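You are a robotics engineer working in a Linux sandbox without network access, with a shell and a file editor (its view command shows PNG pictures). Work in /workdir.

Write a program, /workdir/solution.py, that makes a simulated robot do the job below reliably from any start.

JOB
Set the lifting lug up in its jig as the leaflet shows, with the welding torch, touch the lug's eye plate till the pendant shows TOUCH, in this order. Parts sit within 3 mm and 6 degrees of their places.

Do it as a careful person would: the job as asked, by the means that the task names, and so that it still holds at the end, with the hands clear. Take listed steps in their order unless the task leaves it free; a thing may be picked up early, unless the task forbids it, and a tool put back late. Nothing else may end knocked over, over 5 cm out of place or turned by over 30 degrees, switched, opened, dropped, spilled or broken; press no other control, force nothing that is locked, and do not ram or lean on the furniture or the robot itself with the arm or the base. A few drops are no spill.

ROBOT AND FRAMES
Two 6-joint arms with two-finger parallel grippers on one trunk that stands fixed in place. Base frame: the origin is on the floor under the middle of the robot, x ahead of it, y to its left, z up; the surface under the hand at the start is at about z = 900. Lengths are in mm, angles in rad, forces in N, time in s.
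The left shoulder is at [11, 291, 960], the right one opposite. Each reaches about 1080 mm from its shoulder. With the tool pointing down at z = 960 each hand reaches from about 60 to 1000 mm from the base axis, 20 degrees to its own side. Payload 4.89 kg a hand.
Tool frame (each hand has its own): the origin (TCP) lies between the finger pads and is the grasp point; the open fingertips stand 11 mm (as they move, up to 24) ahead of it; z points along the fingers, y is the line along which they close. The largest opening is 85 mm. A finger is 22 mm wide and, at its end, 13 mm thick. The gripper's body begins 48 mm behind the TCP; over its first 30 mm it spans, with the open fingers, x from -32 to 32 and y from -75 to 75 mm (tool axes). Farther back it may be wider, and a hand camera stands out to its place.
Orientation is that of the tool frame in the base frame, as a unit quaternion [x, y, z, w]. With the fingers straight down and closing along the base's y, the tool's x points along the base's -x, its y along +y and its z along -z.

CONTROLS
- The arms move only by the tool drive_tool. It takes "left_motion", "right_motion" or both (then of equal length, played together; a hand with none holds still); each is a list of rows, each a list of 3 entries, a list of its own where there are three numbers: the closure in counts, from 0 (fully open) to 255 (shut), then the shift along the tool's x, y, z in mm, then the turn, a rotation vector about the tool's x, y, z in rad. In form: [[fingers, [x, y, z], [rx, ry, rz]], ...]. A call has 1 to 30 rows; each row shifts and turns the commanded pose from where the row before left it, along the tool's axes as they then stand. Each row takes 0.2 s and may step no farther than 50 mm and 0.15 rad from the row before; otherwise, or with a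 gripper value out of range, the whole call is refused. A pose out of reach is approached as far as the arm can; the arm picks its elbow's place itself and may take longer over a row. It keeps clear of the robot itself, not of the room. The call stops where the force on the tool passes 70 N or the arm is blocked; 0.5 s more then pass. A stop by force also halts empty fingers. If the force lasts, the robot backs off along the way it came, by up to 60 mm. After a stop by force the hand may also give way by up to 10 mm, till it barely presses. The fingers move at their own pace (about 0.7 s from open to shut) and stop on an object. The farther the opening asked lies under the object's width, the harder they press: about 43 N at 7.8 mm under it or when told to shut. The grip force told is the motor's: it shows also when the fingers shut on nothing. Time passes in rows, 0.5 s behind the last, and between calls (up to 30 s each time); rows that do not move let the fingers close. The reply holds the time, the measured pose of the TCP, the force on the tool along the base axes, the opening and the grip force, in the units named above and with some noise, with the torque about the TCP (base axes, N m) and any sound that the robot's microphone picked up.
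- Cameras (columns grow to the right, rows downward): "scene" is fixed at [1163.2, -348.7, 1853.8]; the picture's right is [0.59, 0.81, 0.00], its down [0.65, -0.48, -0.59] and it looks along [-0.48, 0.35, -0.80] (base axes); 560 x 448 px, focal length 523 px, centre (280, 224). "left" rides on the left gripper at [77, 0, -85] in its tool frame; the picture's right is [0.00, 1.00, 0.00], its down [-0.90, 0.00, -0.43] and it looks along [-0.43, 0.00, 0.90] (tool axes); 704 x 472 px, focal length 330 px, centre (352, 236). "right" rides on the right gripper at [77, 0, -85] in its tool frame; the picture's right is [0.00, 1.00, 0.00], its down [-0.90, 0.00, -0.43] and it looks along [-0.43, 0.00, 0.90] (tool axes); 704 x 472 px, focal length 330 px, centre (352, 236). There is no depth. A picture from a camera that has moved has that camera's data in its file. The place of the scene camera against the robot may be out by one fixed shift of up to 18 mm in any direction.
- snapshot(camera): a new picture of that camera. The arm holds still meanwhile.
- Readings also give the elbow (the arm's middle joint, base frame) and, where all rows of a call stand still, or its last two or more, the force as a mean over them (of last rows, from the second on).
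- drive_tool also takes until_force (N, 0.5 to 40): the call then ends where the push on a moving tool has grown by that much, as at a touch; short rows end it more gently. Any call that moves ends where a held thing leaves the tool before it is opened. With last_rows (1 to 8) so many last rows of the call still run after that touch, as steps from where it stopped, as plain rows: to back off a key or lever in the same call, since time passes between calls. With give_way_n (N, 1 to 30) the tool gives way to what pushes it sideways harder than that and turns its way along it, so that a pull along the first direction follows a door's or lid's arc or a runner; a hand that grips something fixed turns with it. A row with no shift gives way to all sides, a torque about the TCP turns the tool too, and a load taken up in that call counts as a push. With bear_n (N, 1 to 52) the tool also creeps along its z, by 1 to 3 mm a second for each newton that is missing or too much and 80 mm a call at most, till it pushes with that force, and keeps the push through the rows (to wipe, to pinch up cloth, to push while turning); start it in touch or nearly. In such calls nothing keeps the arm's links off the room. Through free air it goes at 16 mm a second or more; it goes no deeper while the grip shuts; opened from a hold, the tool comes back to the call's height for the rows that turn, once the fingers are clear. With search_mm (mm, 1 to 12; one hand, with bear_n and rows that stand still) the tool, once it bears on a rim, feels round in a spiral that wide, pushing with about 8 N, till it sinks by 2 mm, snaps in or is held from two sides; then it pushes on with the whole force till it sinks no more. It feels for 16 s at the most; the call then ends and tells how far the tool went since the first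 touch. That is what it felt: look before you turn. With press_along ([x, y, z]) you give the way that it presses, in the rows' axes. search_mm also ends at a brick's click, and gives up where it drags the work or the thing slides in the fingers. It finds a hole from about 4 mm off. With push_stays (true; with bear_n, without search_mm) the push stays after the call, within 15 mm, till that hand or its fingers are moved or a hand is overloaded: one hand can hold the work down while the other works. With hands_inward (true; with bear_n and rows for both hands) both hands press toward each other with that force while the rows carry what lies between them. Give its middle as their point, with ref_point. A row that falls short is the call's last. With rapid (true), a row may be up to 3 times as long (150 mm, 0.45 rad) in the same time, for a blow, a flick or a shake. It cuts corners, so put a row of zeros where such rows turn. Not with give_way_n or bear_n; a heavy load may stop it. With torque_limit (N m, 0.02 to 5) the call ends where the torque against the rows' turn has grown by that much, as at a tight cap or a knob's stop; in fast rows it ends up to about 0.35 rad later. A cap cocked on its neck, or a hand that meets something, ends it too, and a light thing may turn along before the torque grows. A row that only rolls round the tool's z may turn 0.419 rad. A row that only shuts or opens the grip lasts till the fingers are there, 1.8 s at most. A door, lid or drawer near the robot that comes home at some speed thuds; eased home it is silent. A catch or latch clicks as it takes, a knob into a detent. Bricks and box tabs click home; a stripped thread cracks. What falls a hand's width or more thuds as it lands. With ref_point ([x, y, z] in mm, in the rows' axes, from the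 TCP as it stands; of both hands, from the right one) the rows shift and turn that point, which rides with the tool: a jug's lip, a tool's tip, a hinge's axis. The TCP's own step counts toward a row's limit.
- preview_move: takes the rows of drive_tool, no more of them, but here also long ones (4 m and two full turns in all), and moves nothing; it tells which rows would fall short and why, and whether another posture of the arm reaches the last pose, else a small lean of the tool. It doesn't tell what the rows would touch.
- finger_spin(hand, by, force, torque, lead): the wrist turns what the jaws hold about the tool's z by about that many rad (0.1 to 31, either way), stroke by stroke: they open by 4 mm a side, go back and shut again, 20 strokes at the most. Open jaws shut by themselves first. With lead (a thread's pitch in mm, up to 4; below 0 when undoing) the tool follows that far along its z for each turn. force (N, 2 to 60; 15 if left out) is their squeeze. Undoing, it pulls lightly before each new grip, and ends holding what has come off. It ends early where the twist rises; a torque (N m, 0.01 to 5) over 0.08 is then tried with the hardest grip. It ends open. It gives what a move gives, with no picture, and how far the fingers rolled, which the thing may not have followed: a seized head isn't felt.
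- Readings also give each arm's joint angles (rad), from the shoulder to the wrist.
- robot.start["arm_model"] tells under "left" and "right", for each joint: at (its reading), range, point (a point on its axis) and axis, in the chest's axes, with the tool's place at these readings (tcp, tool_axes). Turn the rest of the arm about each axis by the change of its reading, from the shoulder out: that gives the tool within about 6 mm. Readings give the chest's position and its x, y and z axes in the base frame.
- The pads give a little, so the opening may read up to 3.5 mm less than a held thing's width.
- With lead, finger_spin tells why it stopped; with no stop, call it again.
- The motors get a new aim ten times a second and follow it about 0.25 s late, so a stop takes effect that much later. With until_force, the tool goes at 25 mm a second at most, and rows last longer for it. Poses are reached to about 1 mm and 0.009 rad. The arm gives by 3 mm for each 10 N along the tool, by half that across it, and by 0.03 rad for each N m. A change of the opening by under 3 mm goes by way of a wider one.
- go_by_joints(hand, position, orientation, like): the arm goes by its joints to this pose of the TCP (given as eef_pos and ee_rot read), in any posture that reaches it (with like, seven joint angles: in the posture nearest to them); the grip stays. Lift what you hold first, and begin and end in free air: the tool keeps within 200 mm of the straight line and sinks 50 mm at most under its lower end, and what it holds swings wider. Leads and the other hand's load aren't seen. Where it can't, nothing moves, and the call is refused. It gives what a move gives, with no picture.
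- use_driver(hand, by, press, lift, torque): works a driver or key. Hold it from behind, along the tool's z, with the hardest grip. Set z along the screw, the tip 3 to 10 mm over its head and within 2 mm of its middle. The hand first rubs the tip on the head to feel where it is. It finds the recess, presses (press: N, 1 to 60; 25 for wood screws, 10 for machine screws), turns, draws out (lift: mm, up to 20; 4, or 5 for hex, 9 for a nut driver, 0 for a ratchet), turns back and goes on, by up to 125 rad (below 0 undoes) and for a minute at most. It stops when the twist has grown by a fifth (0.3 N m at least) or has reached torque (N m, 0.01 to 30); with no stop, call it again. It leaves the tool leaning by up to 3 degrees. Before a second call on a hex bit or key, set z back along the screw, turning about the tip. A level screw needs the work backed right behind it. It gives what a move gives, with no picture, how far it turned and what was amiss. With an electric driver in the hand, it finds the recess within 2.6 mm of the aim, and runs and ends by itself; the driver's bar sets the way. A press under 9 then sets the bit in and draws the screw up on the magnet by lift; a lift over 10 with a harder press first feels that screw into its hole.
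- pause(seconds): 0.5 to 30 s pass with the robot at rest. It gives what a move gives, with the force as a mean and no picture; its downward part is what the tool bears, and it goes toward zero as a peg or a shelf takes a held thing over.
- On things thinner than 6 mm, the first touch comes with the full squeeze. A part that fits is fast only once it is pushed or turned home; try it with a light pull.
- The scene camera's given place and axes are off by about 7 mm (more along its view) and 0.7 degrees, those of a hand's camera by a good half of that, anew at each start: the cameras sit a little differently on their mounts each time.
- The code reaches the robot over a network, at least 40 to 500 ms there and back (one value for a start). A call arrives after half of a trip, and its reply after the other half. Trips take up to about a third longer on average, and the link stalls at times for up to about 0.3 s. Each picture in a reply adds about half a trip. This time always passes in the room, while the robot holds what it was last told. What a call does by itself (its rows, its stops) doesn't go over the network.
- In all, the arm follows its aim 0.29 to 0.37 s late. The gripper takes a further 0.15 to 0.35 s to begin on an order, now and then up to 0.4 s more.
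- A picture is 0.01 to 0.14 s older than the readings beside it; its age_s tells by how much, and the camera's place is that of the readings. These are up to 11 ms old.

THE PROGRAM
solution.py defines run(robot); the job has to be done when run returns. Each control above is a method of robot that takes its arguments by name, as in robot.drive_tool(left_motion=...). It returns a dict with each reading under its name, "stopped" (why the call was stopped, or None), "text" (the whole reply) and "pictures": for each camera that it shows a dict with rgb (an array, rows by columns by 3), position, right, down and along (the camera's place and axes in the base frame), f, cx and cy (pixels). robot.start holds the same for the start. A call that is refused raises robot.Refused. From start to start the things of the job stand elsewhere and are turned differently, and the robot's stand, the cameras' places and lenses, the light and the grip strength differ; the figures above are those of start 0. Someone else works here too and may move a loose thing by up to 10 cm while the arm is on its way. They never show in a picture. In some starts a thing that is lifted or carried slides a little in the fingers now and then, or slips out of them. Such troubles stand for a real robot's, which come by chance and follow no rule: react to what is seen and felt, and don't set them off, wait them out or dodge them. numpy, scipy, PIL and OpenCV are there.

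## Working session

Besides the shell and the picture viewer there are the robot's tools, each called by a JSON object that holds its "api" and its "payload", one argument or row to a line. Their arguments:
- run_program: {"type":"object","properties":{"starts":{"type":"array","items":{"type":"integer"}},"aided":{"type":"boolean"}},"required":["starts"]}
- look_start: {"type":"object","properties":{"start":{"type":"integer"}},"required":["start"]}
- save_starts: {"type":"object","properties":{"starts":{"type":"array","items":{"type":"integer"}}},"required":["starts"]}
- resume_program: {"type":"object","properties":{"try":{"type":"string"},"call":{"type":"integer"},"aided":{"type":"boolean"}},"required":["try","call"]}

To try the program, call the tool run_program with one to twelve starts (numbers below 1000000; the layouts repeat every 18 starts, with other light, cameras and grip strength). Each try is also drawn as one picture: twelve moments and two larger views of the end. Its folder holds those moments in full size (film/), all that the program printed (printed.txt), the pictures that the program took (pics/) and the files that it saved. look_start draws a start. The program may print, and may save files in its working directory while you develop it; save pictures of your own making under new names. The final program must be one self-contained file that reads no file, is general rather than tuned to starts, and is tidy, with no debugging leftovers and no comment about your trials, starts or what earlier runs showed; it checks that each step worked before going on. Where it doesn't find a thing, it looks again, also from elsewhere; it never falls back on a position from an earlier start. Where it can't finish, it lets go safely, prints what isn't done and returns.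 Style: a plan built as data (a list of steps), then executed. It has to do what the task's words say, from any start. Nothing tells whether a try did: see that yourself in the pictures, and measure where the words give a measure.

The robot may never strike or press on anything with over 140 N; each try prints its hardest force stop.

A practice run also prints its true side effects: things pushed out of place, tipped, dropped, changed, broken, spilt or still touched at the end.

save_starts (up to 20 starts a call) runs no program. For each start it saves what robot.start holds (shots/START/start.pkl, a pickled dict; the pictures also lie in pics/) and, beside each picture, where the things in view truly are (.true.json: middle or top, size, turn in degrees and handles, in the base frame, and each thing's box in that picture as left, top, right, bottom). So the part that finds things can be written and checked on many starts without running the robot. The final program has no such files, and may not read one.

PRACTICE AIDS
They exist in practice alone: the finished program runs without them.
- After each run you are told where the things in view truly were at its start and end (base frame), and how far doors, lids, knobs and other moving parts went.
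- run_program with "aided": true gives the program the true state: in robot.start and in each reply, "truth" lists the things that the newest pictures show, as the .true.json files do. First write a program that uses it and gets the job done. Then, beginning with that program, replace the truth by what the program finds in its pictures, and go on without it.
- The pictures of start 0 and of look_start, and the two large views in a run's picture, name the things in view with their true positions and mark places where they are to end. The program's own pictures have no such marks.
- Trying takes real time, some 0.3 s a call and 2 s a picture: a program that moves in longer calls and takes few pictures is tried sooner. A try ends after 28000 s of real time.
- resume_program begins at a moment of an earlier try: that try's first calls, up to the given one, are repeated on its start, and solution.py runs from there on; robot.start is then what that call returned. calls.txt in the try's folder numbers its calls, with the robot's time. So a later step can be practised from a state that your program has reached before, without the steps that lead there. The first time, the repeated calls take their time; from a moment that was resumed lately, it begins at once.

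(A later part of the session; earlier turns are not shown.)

```bash
cd /workdir; cat dev/p5_steps.py
```

```text
# ---------------------------------------------------------------- steps: setting up the lug

HOVER = 85
FINGERTIPS = box((-11, 11), (-1, 1), (1,))
PARKED, CLEAR = pointing((330, 560, 1350), 0), pointing((400, -250, 1250), 0)
# Gaps between the pin's head and the eye plate: with its tip clear of the plate, and held by the post.
PIN_CLEAR, PIN_HELD = 83, 21


def survey(cell):
    """Calibrates the right camera and finds what stands on the bench."""
    for hand in (cell.left, cell.right):
        hand.go(shifted(hand.pose, UP * max(0, 1330 - hand.pose[2, 3])))
    cell.left.go(PARKED)
    views = []
    for outlook in OUTLOOKS:
        views.append(cell.overview(*outlook))
        if len(views) < 3:
            continue
        cell.grid = calibrate(cell.right.sightings)
        for view, (name, kind) in itertools.product(views if len(views) == 3 else views[-1:], KINDS.items()):
            if name not in cell.poses:
                found = find(kind, [view, *(v for v in views if v is not view)], cell.level)
                cell.poses.update({name: T for T, score in found[:1] if score > kind.good})
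        missing = [name for name in KINDS if name not in cell.poses and name != "steel angle"]
        if not missing:
            break
    if set(missing) - {"pad"}:
        raise Failed("not found: " + ", ".join(missing))
    cell.lost_at = cell.poses["board"][:3, 3]
    for name, nth in (("eye plate", 0), ("inner gusset", 0), ("outer gusset", 1), ("pin", 0)):
        cell.poses[name] = cell.poses["board"] @ PARTS[name].rests[nth]
    cell.remember("bench", views[:3])
    cell.check_lug()


def room_to_take(cell, name, g, lies):
    """The room for a grasp on a part that lies so; less where such a grasp has failed before."""
    T, room = lies @ g.pose, 3
    if slant(T) > STEEPEST or put(T, FINGERTIPS * [1, g.width / 2, finger_reach(g.width)])[:, 2].min() < cell.level - 1:
        return -99
    way = [(T, g.width), *((back(T, d), g.opening) for d in (0, 30, 60)), (shifted(T, 30 * UP), g.width)]
    for P, width in way:
        if room > -1:
            room = min(room, cell.room(P, width, name))
    return min(room, 2) - 0.7 * sum(np.hypot(*apart(T, P)) < 12 for P in cell.missed)


def choose_grasp(cell, name):
    """The grasp that leaves the most room both where the part lies and where it goes, or None."""
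    part, best = PARTS[name], (-4, None)
    for g in sorted(part.grasps, key=lambda g: g.cost):
        if 2 - g.cost <= best[0]:
            break
        room = room_to_take(cell, name, g, cell.poses[name])
        if room > -1 and room - g.cost > best[0]:
            merit = min(room, choose_seat(cell, name, g.pose, g.width)[0]) - g.cost
            best = max(best, (merit, g), key=lambda b: b[0])
    return best[1]


def choose_seat(cell, name, tool, width):
    """The way round in which a part goes in best with the tool so placed on it, and the room for that."""
    seats = [cell.lug @ seat for seat in PARTS[name].seats]
    return max(((min(cell.room(shifted(S @ tool, UP * d), width + 8, name) for d in (0, 25)), S) for S in seats),
               key=lambda s: s[0])


def choose_slot(cell, name, tool, width):
    """The free slot of the board that takes the part deepest with the tool so placed on it, and how far
    the part then stands proud; or None."""
    for proud, rest in itertools.product(np.arange(0, PARTS[name].slot - 3, 2), cell.free_rests(name)):
        T = shifted(rest @ tool, UP * proud)
        way = (T, shifted(T, 25 * UP), shifted(T, 50 * UP), back(T, 40))
        if all(cell.room(P, width + 8, name) > 0 for P in way):
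            return rest, proud
    return None


def choose_pinch(cell, name, lies, for_slot):
    """The best way to pinch a part that lies so, if asked such that it can go into a slot; or None."""
    best = (-9, None)
    for g in pinches(name):
        merit = -g.cost - slant(lies @ g.pose) / 60
        if merit + 1.5 <= best[0] or for_slot and slant(g.pose) > STEEPEST:
            continue
        room = min(1.5, room_to_take(cell, name, g, lies))
        if room > -0.5 and merit + room > best[0]:
            slot = choose_slot(cell, name, g.pose, g.width) if for_slot else (None, 0)
            if slot:
                best = max(best, (merit + room - slot[1] / 8, g), key=lambda b: b[0])
    return best[1]


def choose_spot(cell, name, tool, width):
    """The part's pose just over a free spot of the bench, from which it comes to lie flat and handy."""
    part, board = PARTS[name], cell.poses["board"][:3, 3]
    spots = board + prism(list(itertools.product(range(60, 241, 20), range(-100, 201, 20))), 2, 0)
    free = np.min([shape.distance(put(inv(T), spots + 5 * UP)) for shape, T in cell.things(name)[:-1]], axis=0)
    spot, options = spots[free.argmax()], []
    for flat in (shifted(attitude, spot) for attitude in part.flat):
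        T = righted(flat @ tool, 40) @ inv(tool)
        T = shifted(T, UP * (cell.level + 1 - put(T, part.shape.skin)[:, 2].min()))
        for rise in (0, 3, 6, 12):
            if apart(T, flat)[1] < 65 and cell.room(shifted(T @ tool, rise * UP), width + 20, name) > 0:
                options.append((apart(T, flat)[1] + 3 * rise + apart(T @ tool, cell.right.pose)[1] / 50, T, flat))
                break
    for _, T, flat in sorted(options, key=lambda o: o[0]):
        if not part.slot or choose_pinch(cell, name, flat, True):
            return T
    raise Failed(f"there is no place to lay the {name} down")


def pick(cell, name, g):
    """Shuts on a thing that has been located, unless it was moved meanwhile."""
    hand, T = cell.right, cell.poses[name] @ g.pose
    centred = pointing(g.pose[:3, 3] * [1, 0, 1], heading(-g.pose[:3, 0])) if g.opening == PAD_OPENING else g.pose
    cell.missed.append(T)
    hand.closure = hand.counts(g.opening)
    hand.travel(back(T, 60))
    if not cell.still_there(name, [hand.look()]):
        raise Failed(f"the {name} is no longer where it was")
    hand.settle(back(T, 32), 1.2)
    if hand.move(back(T, 3), step=5, until_force=5):
        hand.go(back(hand.pose, 60))
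        raise Failed(f"something is in the way at the {name}")
    hand.settle(T)
    error = untwist(inv(hand.pose) @ T) * IN_FINGERS
    hand.grip(Load(SHAPES[name], twist(error) @ inv(centred), g.width, name))
    cell.missed.clear()
    del cell.poses[name]


def lift(hand):
    hand.go(shifted(hand.pose, 20 * UP), step=5)
    hand.go(shifted(hand.pose, 40 * UP), step=20)


def measure_hold(hand, view):
    """Finds how the held part sits in the fingers: it may have slid down, or swung if it is held by its edges."""
    shape, held = hand.load.shape, hand.held
    slack = {PAD: (3, 2, 3, 5, 6, 1), PIN: (3, 0.5, 3, 0, 5, 0.5)}.get(shape, (0.7, 0.5, 3, 0.5, 2, 0.5))
    guesses = [shifted(held, -slide * UP) for slide in range(3, 22, 3)]
    if pinched := shape in (EYE, GUSSET) and hand.width > 15:
        slack = (1, 0.7, 1, 1.5, 1, 1)
        guesses += hunt(shape, held, [view], hand.pose @ pose(z=20), (1.5, 0.5, 1.5, 1, 12, 1))
    T, score = fit(shape, held, [view], slack, reaches=FAR if shape in (PAD, PIN) else NEAR)
    moved, likelier = best_fit(shape, guesses, [view], slack, reaches=NEAR)
    if likelier > max(score + 0.03, 0.6):
        hand.note_hold(moved)
    elif score > 0.6 and (pinched or shape in (PAD, PIN) or (held - T)[2, 3] > 3):
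        hand.note_hold(T)


def bring(cell, place):
    """Carries the held part to the tool pose that place() gives, and checks the hold and the jig from there."""
    hand = cell.right
    for _ in range(3):
        hand.travel(place())
        view = hand.look()
        measure_hold(hand, view)
        if cell.still_there("jig", [view], [(hand.load.shape, hand.held)]):
            return
        cell.check_lug()
    raise Failed("the jig does not stay where it is")


def feel_in(hand, seat, depth, proud=0):
    """Lowers the held part from just over its seat, feeling round for the opening; tells whether it went in."""
    height, down = lambda: (hand.held - seat)[2, 3], -UP @ hand.pose[:3, :3]
    hand.drive([np.r_[down, 0, 0, 0]] * int(height() - proud + 3), until_force=4)
    for radius in (3, 6, 0):
        if height() < proud + 1.5:
            return True
        engaged = height() > depth - 2 and hand.hemmed_in(seat[:3, 1])
        if engaged or height() < depth - 2:
            hand.press(-UP, 8)
        if engaged or height() < min(5 + proud, depth - 4):
            return True
        if radius:
            hand.rest(bear_n=8, search_mm=radius, press_along=down.tolist())
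    return False


def insert(cell, seat, part):
    """Lowers the held part into its seat, with the hand close beside what stands there; tells whether it went home."""
    hand, depth = cell.right, part.depth
    above = lambda height, aside=0: hand.holding(seat @ pose(aside, 0, height))
    hand.settle(above(HOVER, part.berth), 2.0)
    if not hand.move(above(depth + 17, part.berth), step=5, until_force=4):
        for aside in (0, -1.2, 1.2, -0.6) if part.berth else (0,):
            hand.settle(above(depth + 16, aside), 0.8)
            if not hand.move(above(depth + 3, aside), step=3, until_force=4):
                hand.settle(above(depth + 3), 0.7)
                break
    return abs(inv(seat) @ hand.held)[0, 3] < 2.5 and feel_in(hand, seat, depth)


def release(cell, name, opening):
    hand = cell.right
    cell.poses[name] = hand.held
    hand.open(opening)
    hand.go(back(hand.pose, 40), step=8)
    hand.go(shifted(hand.pose, UP * 40))
    hand.closure = 0


def stand_in_slot(cell, name):
    """Lowers the held part into a slot of the board; tells whether it went in."""
    hand, depth = cell.right, PARTS[name].slot
    choose = lambda: choose_slot(cell, name, inv(hand.load.pose), hand.width)
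    if slot := choose():
        hand.travel(hand.holding(slot[0] @ pose(z=50)))
        measure_hold(hand, hand.look())
    if not (slot and (slot := choose())):
        return False
    rest, proud = slot
    above = lambda height: hand.holding(rest @ pose(z=height))
    hand.travel(above(50))
    if not hand.move(above(depth + 6), step=4, until_force=3):
        hand.settle(above(depth + 4), 0.6)
    if feel_in(hand, rest, depth, proud):
        return True
    hand.go(above(50), step=10)
    return False


def set_down(cell, name):
    """Stands the held part in a slot of the board, or else lays it on a free spot of the bench."""
    hand = cell.right
    if stand_in_slot(cell, name):
        release(cell, name, hand.width + 8)
        return
    T = hand.holding(choose_spot(cell, name, inv(hand.load.pose), hand.width))
    hand.travel(shifted(T, 50 * UP))
    hand.move(T, step=3, until_force=3)
    release(cell, name, hand.width + 20)


def ready(cell, name, choose):
    """Finds a part and gives the grasp that choose() picks for it, or None if it already sits in its place.
    A part that lies awkwardly, or did not go in as it was held, is set down anew first."""
    hand, part = cell.right, PARTS[name]
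    if cell.left.load:
        put_torch_back(cell)
    for _ in range(6):
        if hand.load:
            set_down(cell, hand.load.name)
        cell.locate_part(name)
        if np.less(cell.off_seat(name), SEATED).all():
            cell.seated.append(name)
            return None
        cell.reached &= {"survey"}
        if chosen := choose():
            return chosen
        lies = cell.poses[name]
        g = part.slot and choose_pinch(cell, name, lies, True) or choose_pinch(cell, name, lies, False)
        if not g:
            cell.lost_at = cell.poses.pop(name)[:3, 3]
            break
        pick(cell, name, g)
        lift(hand)
    raise Failed(f"the {name} lies so that it cannot be taken")


def set_part(cell, name):
    """Takes a part and stands it in its seat."""
    hand, part = cell.right, PARTS[name]
    if not (g := ready(cell, name, lambda: choose_grasp(cell, name))):
        return
    pick(cell, name, g)
    lift(hand)
    seat = lambda: choose_seat(cell, name, inv(hand.load.pose), hand.width)[1]
    for _ in range(2):
        bring(cell, lambda: hand.holding(seat() @ pose(part.berth, 0, HOVER)))
        if insert(cell, seat(), part):
            release(cell, name, hand.width + 10)
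            cell.check_lug(name)
            return
        hand.go(shifted(hand.pose, UP * 60), step=10)
    raise Failed(f"the {name} did not go in")


def pin_at(cell, gap, roll=0):
    """The pin's pose with its head this far from the eye plate."""
    return cell.lug @ PARTS["pin"].seats[0] @ pose(-gap, roll=roll)


def pin_gap(cell, T):
    return -(inv(pin_at(cell, 0)) @ T)[0, 3]


def pin_stroke(cell, tool, start):
    """The smallest gap to which the pin can be pushed from this one, with the tool so placed on it."""
    gaps = np.linspace(start, 0, int(start / 2) + 2)
    return min(itertools.takewhile(lambda gap: cell.room(pin_at(cell, gap) @ tool, 36, "pin") > 0.5, gaps),
               default=np.inf)


def choose_pin_grasp(cell, start):
    """The simplest grasp and roll that bring the pin home, or else so far that the post holds it; or None."""
    begun, options = start < PIN_CLEAR, []
    for g, roll in sorted(itertools.product(PIN_GRASPS, PIN_ROLLS), key=lambda o: o[0].cost + abs(o[1]) / 40):
        tool = pose(roll=roll) @ g.pose
        lies = pin_at(cell, start, roll) if begun else cell.poses["pin"]
        if cell.right.reaches(shifted(pin_at(cell, start) @ tool, HOVER * UP)) and room_to_take(cell, "pin", g, lies) > 0:
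            end = pin_stroke(cell, tool, start)
            if end == 0 and cell.right.route(back(lies @ g.pose, 60)):
                return g, roll, lies
            if 0 < end < min(PIN_HELD, start - 1):
                options.append((g, roll, lies))
    return options[0] if options else None


def pin_approach(cell):
    """The tool pose from which the held pin comes most freely before the eye plate."""
    hand = cell.right
    start = hand.holding(pin_at(cell, PIN_CLEAR))
    spots = [hand.holding(pin_at(cell, PIN_CLEAR) @ pose(*by)) for by in ((0, 0, 45), (0, 60, 25), (0, -60, 25))]
    furniture = [(SHAPES[name], cell.poses[name]) for name in FURNITURE if name in cell.poses]
    room = lambda T: min(hand.gap(P, furniture, enough=20) for P in (T, between(T, start, 0.5), shifted(T, 50 * UP)))
    return max(filter(hand.reaches, spots), key=room, default=spots[0])


def push_pin(cell, end):
    """Pushes the held pin along the bore up to this gap, giving way to what it meets; home is found by feel."""
    hand, along = cell.right, pin_at(cell, 0)[:3, 0]
    ahead = lambda: pin_gap(cell, hand.held) - end
    for _ in range(5):
        if ahead() > 5 and hand.move(shifted(hand.pose, along * ahead()), step=3, until_force=4) and ahead() > 5:
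            hand.press(along, 5, 6)
    for _ in range(3):
        if 0.3 < ahead() < 5:
            hand.move(shifted(hand.pose, along * ahead()), step=1, until_force=4)
    if end == 0 and ahead() < 1.5:
        hand.move(shifted(hand.pose, along * 4), step=0.4, until_force=2.5)


def set_pin(cell):
    """Pushes the pin home, with a new grip on the way where the hand has too little room beside the jig."""
    hand, begun = cell.right, lambda: np.less(cell.off_seat("pin"), (35, 5)).all()
    start = lambda: pin_gap(cell, cell.poses["pin"]) if begun() else PIN_CLEAR
    if not (chosen := ready(cell, "pin", lambda: choose_pin_grasp(cell, start()))):
        return
    loose = not begun()
    g, roll, cell.poses["pin"] = chosen
    pick(cell, "pin", g)
    hand.note_hold(hand.held @ pose(roll=-roll))
    if loose:
        lift(hand)
        bring(cell, lambda: pin_approach(cell))
        hand.go(hand.holding(pin_at(cell, PIN_CLEAR)), step=8)
        hand.settle(hand.holding(pin_at(cell, PIN_CLEAR - 1)), 0.5)
    push_pin(cell, min(pin_stroke(cell, inv(hand.load.pose), pin_gap(cell, hand.held) - 2), PIN_HELD))
    if pin_gap(cell, hand.held) > PIN_HELD + 2:
        hand.go(shifted(hand.pose, pin_at(cell, PIN_CLEAR)[:3, 3] - hand.held[:3, 3]), step=4)
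        hand.go(pin_approach(cell), step=10)
        raise Failed("the pin did not go in")
    release(cell, "pin", 38)
    cell.check_lug("pin")
```

```bash
cd /workdir; cat dev/p6_torch.py dev/p7_plan.py dev/dbg.py dev/x_slip.py
```

```text
# ---------------------------------------------------------------- steps: the torch

# The handle lies beyond both arms' reach in places, so the right hand lifts the torch by its neck and gives
# the handle to the left. The lift follows the pull of the cable: it is given in the frame of the torch where
# it lies, as places of the neck's bend with a roll, and the tail keeps pointing at CABLE.
BEND = np.array([-163.0, 9.5, 0.0])
CABLE = np.array([195.0, -55.0, -27.0])
LIFT = [((-194, 56, 43), 0), ((-224, 120, 113), 0), ((-250, 206, 173), 5), ((-256, 329, 193), 10)]
NECK_GRASP = Grasp(back(pointing(BEND, -35, 30), finger_reach(17) - 11), 17.5, 40, 0)
HANDLE_GRASPS = [Grasp(back(pointing((20, 0, 0), 0, lean), 5), 36, 85, 0) for lean in (-5, -10, 0, -15, 10, 20)]
GENTLY, STAND_OFF = dict(step=12, turn=3), 55


def lifted(home):
    """The torch's poses on its way from where it lies to where it is handed over."""
    way = []
    for point, roll in LIFT:
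        tail = unit(CABLE - point)
        way.append(home @ pose(*point, heading(tail), -np.degrees(np.arcsin(tail[2])), -roll) @ pose(*-BEND))
    return way


def measure_torch(hand, views):
    """Finds how the torch sits in this hand."""
    guesses = hunt(TORCH, hand.held, views, hand.pose @ pose(z=10), (4, 1.5, 4, 7, 8, 3))
    T, score = best_fit(TORCH, [hand.held, *guesses], views, (15, 15, 15, 10, 6, 6), hand.cell.things())
    if score < 0.5:
        raise Failed("the torch was not seen in the hand")
    hand.note_hold(T)


def wait_for_torch(cell, way):
    """Brings the left hand to a place over the hand-over that is out of the right arm's way."""
    left, handle = cell.left, way[-1][:3, 3]
    spots = [pointing(handle + (x, y, z), heading(way[-1][:3, 0]), lean)
             for z, y, x, lean in itertools.product((230, 190), (70, 110, 150), (50, 0, -50), (0, 15, 30))]
    spots = [W for W in spots if left.reaches(W) and left.leeway(W) > 20
             and min(left.gap_to_other(W, T @ NECK_GRASP.pose) for T in way) > 30]
    if not spots:
        raise Failed("there is no place for the left hand to wait")
    left.closure = 0
    left.travel(next(filter(left.route, spots[:8]), spots[0]))


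def room_for_both(cell, T, tool):
    """The room for the arms with the torch at T, the right hand at its neck and the left one at this pose."""
    left, right, neck = cell.left, cell.right, T @ NECK_GRASP.pose
    reserves = [823 - hand.posture(back(P, STAND_OFF))[1] for hand, P in ((left, tool), (right, neck))]
    apart_by = [right.gap_to_other(back(neck, d), tool) - 10 for d in (0, STAND_OFF)]
    return min(left.gap(tool, cell.things(), enough=35), *apart_by, *reserves) if left.reaches(tool) else -99


def close_in(hand, T, where):
    """Brings the open fingers round the torch, which the other hand holds."""
    if hand.move(T, step=4, turn=2, until_force=6) or apart(hand.pose, T)[0] > 6:
        hand.move(back(hand.pose, STAND_OFF))
        raise Failed(f"something is in the way at the torch's {where}")


def take_torch(cell):
    """Lifts the torch by its neck and passes its handle to the left hand."""
    right, left = cell.right, cell.left
    if not right.load:
        left.travel(PARKED)
        cell.locate("pendant")
        cell.locate("torch")
        if cell.torch_home is None:
            cell.torch_home = cell.poses["torch"]
        way = lifted(cell.torch_home)
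        wait_for_torch(cell, way)
        left.look()
        calibrate(left.sightings, cell.grid)
        pick(cell, "torch", NECK_GRASP)
        right.go(*(T @ NECK_GRASP.pose for T in way), **GENTLY)
    views = [left.look(), right.look()]
    measure_torch(right, views)
    g = max(HANDLE_GRASPS, key=lambda g: room_for_both(cell, right.held, right.held @ g.pose))
    over = lambda: back(right.held @ g.pose, STAND_OFF)
    left.go(over(), step=25)
    measure_torch(right, [*views, left.look()])
    close_in(left, right.held @ g.pose, "handle")
    cell.handover = right.held
    left.grip(Load(TORCH, inv(left.pose) @ right.held, g.width, "torch"))
    right.open(60)
    right.move(back(right.pose, STAND_OFF), step=20)
    measure_torch(left, [right.look(), left.look()])


def choose_touch(cell, poses):
    """The torch's pose with the wire on the eye plate, close to one of these poses; and the plate's normal there."""
    left, eye, best = cell.left, cell.poses["eye plate"], (-0.9, None, None)
    lug = [(SHAPES[name], cell.poses[name]) for name in ("jig", *PARTS) if name in cell.poses]
    spokes = prism(circle(1.0, n=9, end=180), 1, 0)
    spots = [(22 * s, s) for s in spokes] + [(18 * s + 3 * n, n) for s in spokes for n in prism([(0, 0)], 1, -1, 1)]
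    for P, (point, normal) in itertools.product(poses, spots):
        T = shifted(P, put(eye, point + 48 * UP) - put(P, WIRE_TIP))
        normal, tool = eye[:3, :3] @ normal, left.holding(T)
        if (T[:3, :3] @ (WIRE_TIP - BEND)) @ normal < 0 and left.reaches(shifted(tool, 15 * (normal + UP))):
            tried = sum(apart(pose(*put(T, WIRE_TIP)), spot)[0] < 6 for spot in cell.missed)
            cost = apart(poses[0], T)[1] / 50 + apart(P, shifted(T, 15 * normal))[0] / 300 + min(tried, 2) / 4
            room = clearance([(TORCH, shifted(T, by)) for by in (0, 15 * normal, 15 * normal + 20 * UP)], lug, 5) / 5
            if room - cost > best[0]:
                room = min(room, left.gap(tool, cell.things(), enough=22) / 22)
                best = max(best, (room - cost if room > 0 else -1, T, normal), key=lambda b: b[0])
    if best[1] is None:
        raise Failed("there is no room to bring the torch to the eye plate")
    return best[1:]


def shows_touch(cell):
    """Looks for the word on the pendant's display, seen straight on at four pixels to a mm."""
    view, = cell.inspect(DISPLAY, cell.poses["pendant"], ["pendant"], 200, 1)
    x, y = np.meshgrid(np.arange(-42, 42, 0.25), np.arange(20, -20, -0.25))
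    display = sample(view.soft[..., 1], view.project(put(cell.poses["pendant"], np.dstack([x, y, 67 + 0 * x]))))
    word = cv2.putText(np.zeros((90, 320), np.uint8), "TOUCH", (10, 70), cv2.FONT_HERSHEY_SIMPLEX, 2.4, 1, 7)
    left, top, width, height = cv2.boundingRect(word)
    word = cv2.resize(-np.float32(word[top:top + height, left:left + width]), (193, 38), interpolation=cv2.INTER_AREA)
    word = cv2.GaussianBlur(word, (0, 0), 2)
    return max(cv2.matchTemplate(display, w, cv2.TM_CCOEFF_NORMED).max() for w in (word, word[::-1, ::-1])) > 0.62


def stand_aside(cell):
    cell.right.closure = 0
    cell.right.travel(watching(cell.lug[:3, 3] - [0, 230, 0], 400, 60, 15))


def hover_torch(cell, T):
    """Brings the torch to this pose and measures where it really is, since the cable turns it in the fingers."""
    left = cell.left
    stand_aside(cell)
    tool = left.holding(T)
    left.go(placed(tool, np.r_[tool[:2, 3], max(tool[2, 3], left.pose[2, 3])]), tool, **GENTLY)
    views = cell.inspect(NOZZLE, left.held, distance=200)
    measure_torch(left, views)
    if not cell.still_there("jig", views, [(TORCH, left.held)]):
        left.go(left.holding(left.held @ pose(pitch=8)), **GENTLY)
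        cell.check_lug()
        raise Failed("the jig is no longer where it was")


def aim_torch(cell):
    """Brings the wire before the eye plate; gives the point to touch and the plate's normal there."""
    top = put(cell.poses["eye plate"], 85 * UP)
    level = [pose(*top, heading(cell.torch_home[:3, 0]) - yaw, roll=-roll) @ pose(*-WIRE_TIP)
             for yaw, roll in itertools.product((37, 31, 44, 52), (24, 16, 32))]
    T, normal = choose_touch(cell, level)
    hover_torch(cell, shifted(T, 15 * normal) @ pose(pitch=8))
    for _ in range(2):
        hover_torch(cell, shifted(T, 15 * normal))
        T, normal = choose_touch(cell, [cell.left.held])
        if apart(cell.left.held, shifted(T, 15 * normal))[0] < 12:
            break
    return put(T, WIRE_TIP), normal


def touch_eye_plate(cell):
    """Sets the wire on the eye plate, measuring where it is after each step, till the pendant shows TOUCH."""
    left = cell.left
    point, normal = aim_torch(cell)
    cell.missed.append(pose(*point))
    over = lambda height: shifted(left.pose, point + height * normal - put(left.held, WIRE_TIP))
    left.go(over(15), step=4)
    for height in (5, -1.5, -2, -3):
        left.move(over(height), step=1, until_force=3)
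        left.rest(5)
        if touched := height < 0 and shows_touch(cell):
            left.rest(10)
            break
        measure_torch(left, cell.inspect(NOZZLE, left.held, distance=200))
    left.go(over(15), step=4)
    left.go(left.holding(left.held @ pose(pitch=8)), **GENTLY)
    if not touched:
        raise Failed("the pendant did not show TOUCH")


def hand_torch_back(cell):
    """Holds the torch out about where it was handed over, and the right hand takes its neck."""
    right, left = cell.right, cell.left
    room, middle = lambda T: room_for_both(cell, T, left.holding(T)), cell.handover[:3, 3]
    offers = [placed(pose(yaw=yaw) @ cell.handover @ pose(pitch=-dip), middle + (0, -aside, up))
              for aside, up, dip, yaw in itertools.product((0, 25, 50), (0, 25), (5, 10), (3, 8))]
    for _ in range(3):
        stand_aside(cell)
        left.go(left.holding(max(offers, key=room)), **GENTLY)
        measure_torch(left, [*cell.inspect(NOZZLE, left.held, distance=220), left.look()])
        if room(left.held) > 15:
            break
    T, right.closure = left.held @ NECK_GRASP.pose, right.counts(60)
    right.travel(back(T, STAND_OFF))
    right.settle(back(T, 35), 1.2)
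    close_in(right, T, "neck")
    right.grip(Load(TORCH, inv(right.pose) @ left.held, NECK_GRASP.width, "torch"))
    left.open(85)
    left.move(back(left.pose, STAND_OFF), step=15)


def lay_torch(cell, way):
    """The right hand takes the torch this way and lays it down where it lay."""
    right, home = cell.right, cell.torch_home
    right.go(*(T @ NECK_GRASP.pose for T in [*way, shifted(home, 15 * UP)]), **GENTLY)
    right.move(home @ NECK_GRASP.pose, step=2, until_force=8)
    right.open(NECK_GRASP.opening)
    right.go(back(right.pose, 60), step=15)
    right.closure = 0
    cell.poses["torch"] = home


def put_torch_back(cell):
    """Gives the neck back to the right hand, which lays the torch down; sets it right if it lies askew."""
    way = lifted(cell.torch_home)
    if cell.left.load:
        hand_torch_back(cell)
        wait_for_torch(cell, way)
    if cell.right.load:
        lay_torch(cell, way[::-1])
    cell.left.travel(PARKED)
    for _ in range(3):
        cell.locate("torch")
        if np.less(apart(cell.poses["torch"], cell.torch_home), (30, 20)).all():
            return
        pick(cell, "torch", NECK_GRASP)
        lay_torch(cell, [shifted(cell.right.held, 30 * UP)])
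    raise Failed("the torch does not lie where it lay")


def finish(cell):
    cell.check_lug()
    cell.right.travel(CLEAR)


def give_up(cell):
    """Puts down whatever is still held, and takes the hands clear."""
    for _ in range(3):
        with suppress(Exception):
            if load := cell.left.load or cell.right.load:
                put_torch_back(cell) if load.name == "torch" else set_down(cell, load.name)
    for hand in (cell.right, cell.left):
        with suppress(Exception):
            if hand.load:
                lower = (shifted(hand.pose, -UP * d) for d in range(0, 500, 5))
                hand.move(*itertools.takewhile(lambda T: hand.gap(T, cell.things()) > 5, lower), until_force=8)
                hand.open(85)
                hand.go(back(hand.pose, 40), step=8)
        with suppress(Exception):
            hand.travel(PARKED if hand is cell.left else CLEAR)


# ---------------------------------------------------------------- the plan

# A step is done once its goal is reached: for a part, as long as it is seen to sit in its place.
Step = namedtuple("Step", "goal what action arguments")
PLAN = [
    Step("survey", "find the things on the bench", survey, ()),
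    Step("pad", "set the pad on the dowels", set_part, ("pad",)),
    Step("eye plate", "stand the eye plate in the long slot", set_part, ("eye plate",)),
    Step("inner gusset", "stand a gusset between the eye plate and the post", set_part, ("inner gusset",)),
    Step("outer gusset", "stand a gusset on the other side", set_part, ("outer gusset",)),
    Step("pin", "push the pin through the eye plate and the post", set_pin, ()),
    Step("torch", "take the torch", take_torch, ()),
    Step("touch", "touch the eye plate till the pendant shows TOUCH", touch_eye_plate, ()),
    Step("torch back", "put the torch back", put_torch_back, ()),
    Step("clear", "look the lug over and take the hands clear", finish, ()),
]
TRIES = 12


def run(robot):
    cell, tries = Cell(robot), Counter()
    while left_to_do := [step for step in PLAN if step.goal not in cell.achieved]:
        step = left_to_do[0]
        tries[step.goal] += 1
        if tries[step.goal] > TRIES:
            give_up(cell)
            print("not done:", "; ".join(step.what for step in left_to_do))
            return
        try:
            step.action(cell, *step.arguments)
            cell.reached |= {step.goal} - set(PARTS)
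        except (Failed, robot.Refused) as trouble:
            print(f"trouble ({step.what}): {trouble}")
    print("done")


# ======== debug wrapper (dev only)
import pickle, time, builtins, traceback
np.set_printoptions(precision=1, suppress=True, linewidth=200)
_log = open('log.txt', 'w'); _C = {}
def LOG(*a):
    builtins.print(*a, file=_log, flush=True)
def print(*a):
    LOG('##', *a)
    if not str(a[0]).startswith('done'): builtins.print(*a)
_N = {id(v): k for k, v in globals().copy().items() if isinstance(v, Shape)}
def _d(T): v = untwist(T); return np.r_[v[:3], np.degrees(v[3:])]
def _w(T): return f"{T[:3,3]} y{heading(T[:3,0]):.1f} t{np.degrees(np.arccos(np.clip(abs(T[2,2]),0,1))):.1f}"
_fit, _find, _look, _call = fit, find, Hand.look, Cell.call
_quiet = [0]
def fit(shape, T, views, *a, **k):
    R, s = _fit(shape, T, views, *a, **k)
    if not _quiet[0]: _C['s'] = s
    if not _quiet[0]: LOG(f"  fit {_N.get(id(shape))} v{[v.n for v in views]} {s:.2f} d{_d(inv(T)@R)} -> {_w(R)}")
    return R, s
def find(kind, views, *a, **k):
    _quiet[0] += 1; t = time.time(); r = _find(kind, views, *a, **k); _quiet[0] -= 1
    LOG(f"  find {_N.get(id(kind.shape))} v{[v.n for v in views]} {[round(float(s),2) for _,s in r]} {_w(r[0][0]) if r else ''} {time.time()-t:.1f}s"); return r
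def _lookw(self):
    v = _look(self); c = self.cell; v.n = _C['pic'] = _C.get('pic', 0) + 1; r = _C['reply']
    tr = r.get('truth') or []
    pickle.dump(dict(picture=r['pictures'][self.side], side=self.side, mount=self.mount.copy(), truth=tr, hands=[(h.width, h.pose) for h in (c.right, c.left)],
                     poses=dict(c.poses), load=[h.load and (_N[id(h.load.shape)], h.load.pose) for h in (c.right, c.left)], level=c.level), open(f'v{v.n:03d}.pkl', 'wb'))
    for t in tr:
        if t['name'] in ('lug jig', 'slotted pad', 'eye plate', 'locating pin', 'parts board', 'welding torch', 'torch nozzle', 'leaflet', 'control pendant'):
            s = (t['centre'], t['yaw'], t['tilt'])
            if _C.get(t['name'], s) != s: LOG('   TRUE', t['name'], *s)
            _C[t['name']] = s
    g = sorted((t['centre'], t['yaw'], t['tilt']) for t in tr if t['name'] == 'gusset')
    _C.setdefault('g', []); new = [x for x in g if x not in _C['g']]; _C['g'] += new
    if new: LOG('   TRUE gusset', new)
    LOG(f" look {v.n} {self.side} call {_C['n']}"); return v
Hand.look = _lookw
def _callw(self, control, **a):
    r = _call(self, control, **a); _C['n'] = _C.get('n', 0) + 1; _C['reply'] = r
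    if control != 'snapshot':
        _C['last'] = f"c{_C['n']} t{r.get('time')} {_w(self.right.pose)} w{self.right.width} rows {len(a.get('right_motion', []))}"
        h = self.left if 'left_motion' in a else self.right
        o = {k: v for k, v in a.items() if 'motion' not in k and k != 'press_along'}
        if o or r['stopped'] or r.get('sound'):
            LOG(f" c{_C['n']} t{r.get('time')} {h.side[0]} {_w(h.pose)} F{h.force} w{h.width} {o} {(r['stopped'] or '')[:110]} {r.get('sound') or ''}")
    return r
Cell.call = _callw
def _wrap(owner, name, show):
    f = getattr(owner, name) if owner else globals()[name]
    def g(*a, **k):
        t = time.time(); r = f(*a, **k); s = show(r, *a)
        if s: LOG(f"  {name}: {s}" + (f" ({time.time()-t:.0f}s)" if time.time() - t > 8 else ''))
        return r
    setattr(owner, name, g) if owner else globals().__setitem__(name, g)
_wrap(Hand, 'settle', lambda r, h, T, *a: f"{_d(inv(T)@h.pose)}" if apart(T, h.pose)[0] > 1.0 else '')
_wrap(Hand, 'shut', lambda r, h: f"w{h.width} F{h.force}")
_wrap(None, 'choose_grasp', lambda r, c, n, *a: f"{n} {_d(r.pose@pose(pitch=180))} cost {r.cost:.2f}" if r else 'NONE')
_wrap(None, 'choose_pinch', lambda r, c, n, l, s: f"{n} slot {s} " + (f"w{r.width}/{r.opening} slant {slant(l@r.pose):.0f} {_d(r.pose)} cost {r.cost:.2f}" if r else 'NONE'))
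_wrap(Hand, 'hemmed_in', lambda r, *a: str(r))
_wrap(None, 'feel_in', lambda r, h, s, *a: f"{r} {_d(inv(s)@h.held)}")
_wrap(Cell, 'changed_places', lambda r, *a: f"{len(r)} {r[:4].tolist()}")
_wrap(Hand, 'sidestep', lambda r, h: _w(h.pose))
_wrap(None, 'shows_touch', lambda r, c: f"{r} tip in eye {put(inv(c.poses['eye plate']), put(c.left.held, WIRE_TIP)) - [0, 0, 48]}")
_wrap(None, 'choose_spot', lambda r, *a: _w(r))
_wrap(None, 'stand_in_slot', lambda r, c, *a: f"{r} {_w(c.right.held)}")
_wrap(Cell, 'examine', lambda r, c, n, *a: f"{r} {_w(c.poses[n]) if r else ''}")
def _hush(name, show):
    f = globals()[name]
    def g(*a, **k):
        _quiet[0] += 1; t = time.time()
        try: r = f(*a, **k)
        finally: _quiet[0] -= 1
        if not _quiet[0]: LOG(f"  {name}: {show(r, *a)} ({time.time()-t:.0f}s)")
        return r
    globals()[name] = g
_hush('rummage', lambda r, s, a, v, *_: f"v{[x.n for x in v]} " + ' '.join(f"{q:.2f}{put(T,s.middle).round()}" for T, q in r[:4]))
_hush('refine', lambda r, s, T, v, *_: f"v{[x.n for x in v]} {r[1]:.2f} d{_d(inv(T)@r[0])} mid {put(r[0],s.middle)}")
_wrap(None, 'choose_pin_grasp', lambda r, c, n, *a: f"{n:.1f} {_d(r[0].pose@pose(pitch=180))} roll {r[1]}" if r else 'NONE')
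_wrap(None, 'push_pin', lambda r, c, e: f"{r} end {e:.1f} gap {pin_gap(c, c.right.held):.1f}")
_wrap(None, 'choose_touch', lambda r, c, *a: f"{Rotation.from_matrix(r[0][:3,:3]).as_euler('ZYX',True)} tip {put(r[0],WIRE_TIP)} n {r[1]*100}")
_wrap(None, 'measure_torch', lambda r, h, *a: f"{h.side} tip {put(h.held,WIRE_TIP)} hold {_d(h.load.pose@pose(pitch=180))} F{h.force} M{np.array(h.reading('moment'))*10}")
_wrap(None, 'calibrate', lambda r, s, *a: f"{len(s)} mount {_d(twist(s[0][0].mount))} level {r[2,3]:.1f}")
_best = best_fit
def best_fit(shape, guesses, views, *a, **k):
    _quiet[0] += 1; R, s = _best(shape, guesses, views, *a, **k); _quiet[0] -= 1
    if not _quiet[0] and R is not None and (shape is TORCH or s > _C.get('s', 0) or len(guesses) not in (2, 4, 7)): LOG(f"  best {_N.get(id(shape))} v{[v.n for v in views]} {s:.2f} d{_d(inv(guesses[0])@R)} -> {_w(R)}")
    return R, s
_Cinit = Cell.__init__
def _init(self, robot):
    _Cinit(self, robot)
    if 'RESUME' in globals():
        s = pickle.loads(RESUME); _C['n'] = s.pop('n')
        for h, (m, cl, ld) in zip((self.right, self.left), s.pop('hands')):
            h.mount[:] = m; h.closure = cl; h.load = ld and Load(globals()[ld[0]], *ld[1:])
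        self.right.sightings = [None] * 12; self.__dict__.update(s)
Cell.__init__ = _init
def _step(st):
    def f(c, *a):
        LOG(f"## {st.goal} call {_C.get('n')} t{c.readings['time']} cpu{time.process_time():.0f}")
        pickle.dump(dict(poses=c.poses, seated=c.seated, reached=c.reached, grid=c.grid, torch_home=c.torch_home, lost_at=c.lost_at, handover=c.handover, n=_C.get('n'),
            hands=[(h.mount, h.closure, h.load and (_N[id(h.load.shape)], *h.load[1:])) for h in (c.right, c.left)]), open(f"state{_C.get('n', 0):03d}.pkl", 'wb'))
        st.action(c, *a)
    return st._replace(action=f)
PLAN[:] = map(_step, PLAN)
_wrap(None, 'insert', lambda r, c, s, *a: f"{r} {_d(inv(s)@c.right.pose@c.right.load.pose)}")
_run = run
def run(robot):
    t = time.time()
    try: _run(robot)
    except Exception: LOG(traceback.format_exc()); builtins.print(traceback.format_exc()[-600:])
    builtins.print('calls', _C.get('n'), 'pics', _C.get('pic'), 'real', round(time.time() - t), 'cpu', round(time.process_time()))
# dev hook: opens the fingers once, somewhere on the carry of some parts (starts 1000..1999) or of the torch (2000..2999)
import os, re
_m = re.search(r'start(\d+)', os.getcwd()); _start = int(_m.group(1)) if _m else -1
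_rng = np.random.default_rng(_start + 5)
_todo = {0: ['eye plate', 'inner gusset'], 1: ['inner gusset', 'pin'], 2: ['eye plate', 'outer gusset'], 3: ['pad', 'outer gusset']}[_start % 4] if 1000 <= _start < 2000 else []
_bring = bring
def bring(cell, place):
    hand = cell.right
    if hand.load.name in _todo:
        _todo.remove(hand.load.name)
        poses = [hand.pose]
        for P in hand.route(place()): poses += hand.line(poses[-1], P, 30, 7.5)[1:]
        steps = [untwist(inv(a) @ b) for a, b in zip(poses, poses[1:])]
        k = max(1, int(_rng.uniform(0.05, 1) * len(steps)))
        hand.drive(steps[:k] + [np.zeros(6)])
        LOG('STAGED DROP', hand.load.name, hand.held[:3, 3])
        cell.lost_at = put(hand.held, hand.load.shape.middle); hand.open(hand.width + 12)
        raise Dropped('staged drop')
    _bring(cell, place)
if _todo: PLAN[:] = PLAN[:max(i for i, s in enumerate(PLAN) if s.goal in _todo) + 1]
_torch = [_start % 4] if 2000 <= _start < 3000 else []
_measure = measure_torch
def measure_torch(hand, views):
    _measure(hand, views); _C['mt'] = _C.get('mt', 0) + 1
    if _torch and _C['mt'] == (1, 3, 4, 5)[_torch[0]]:
        _torch.clear(); LOG('STAGED DROP torch', hand.side, hand.held[:3, 3]); hand.open(70)
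        raise Dropped('staged drop')
```

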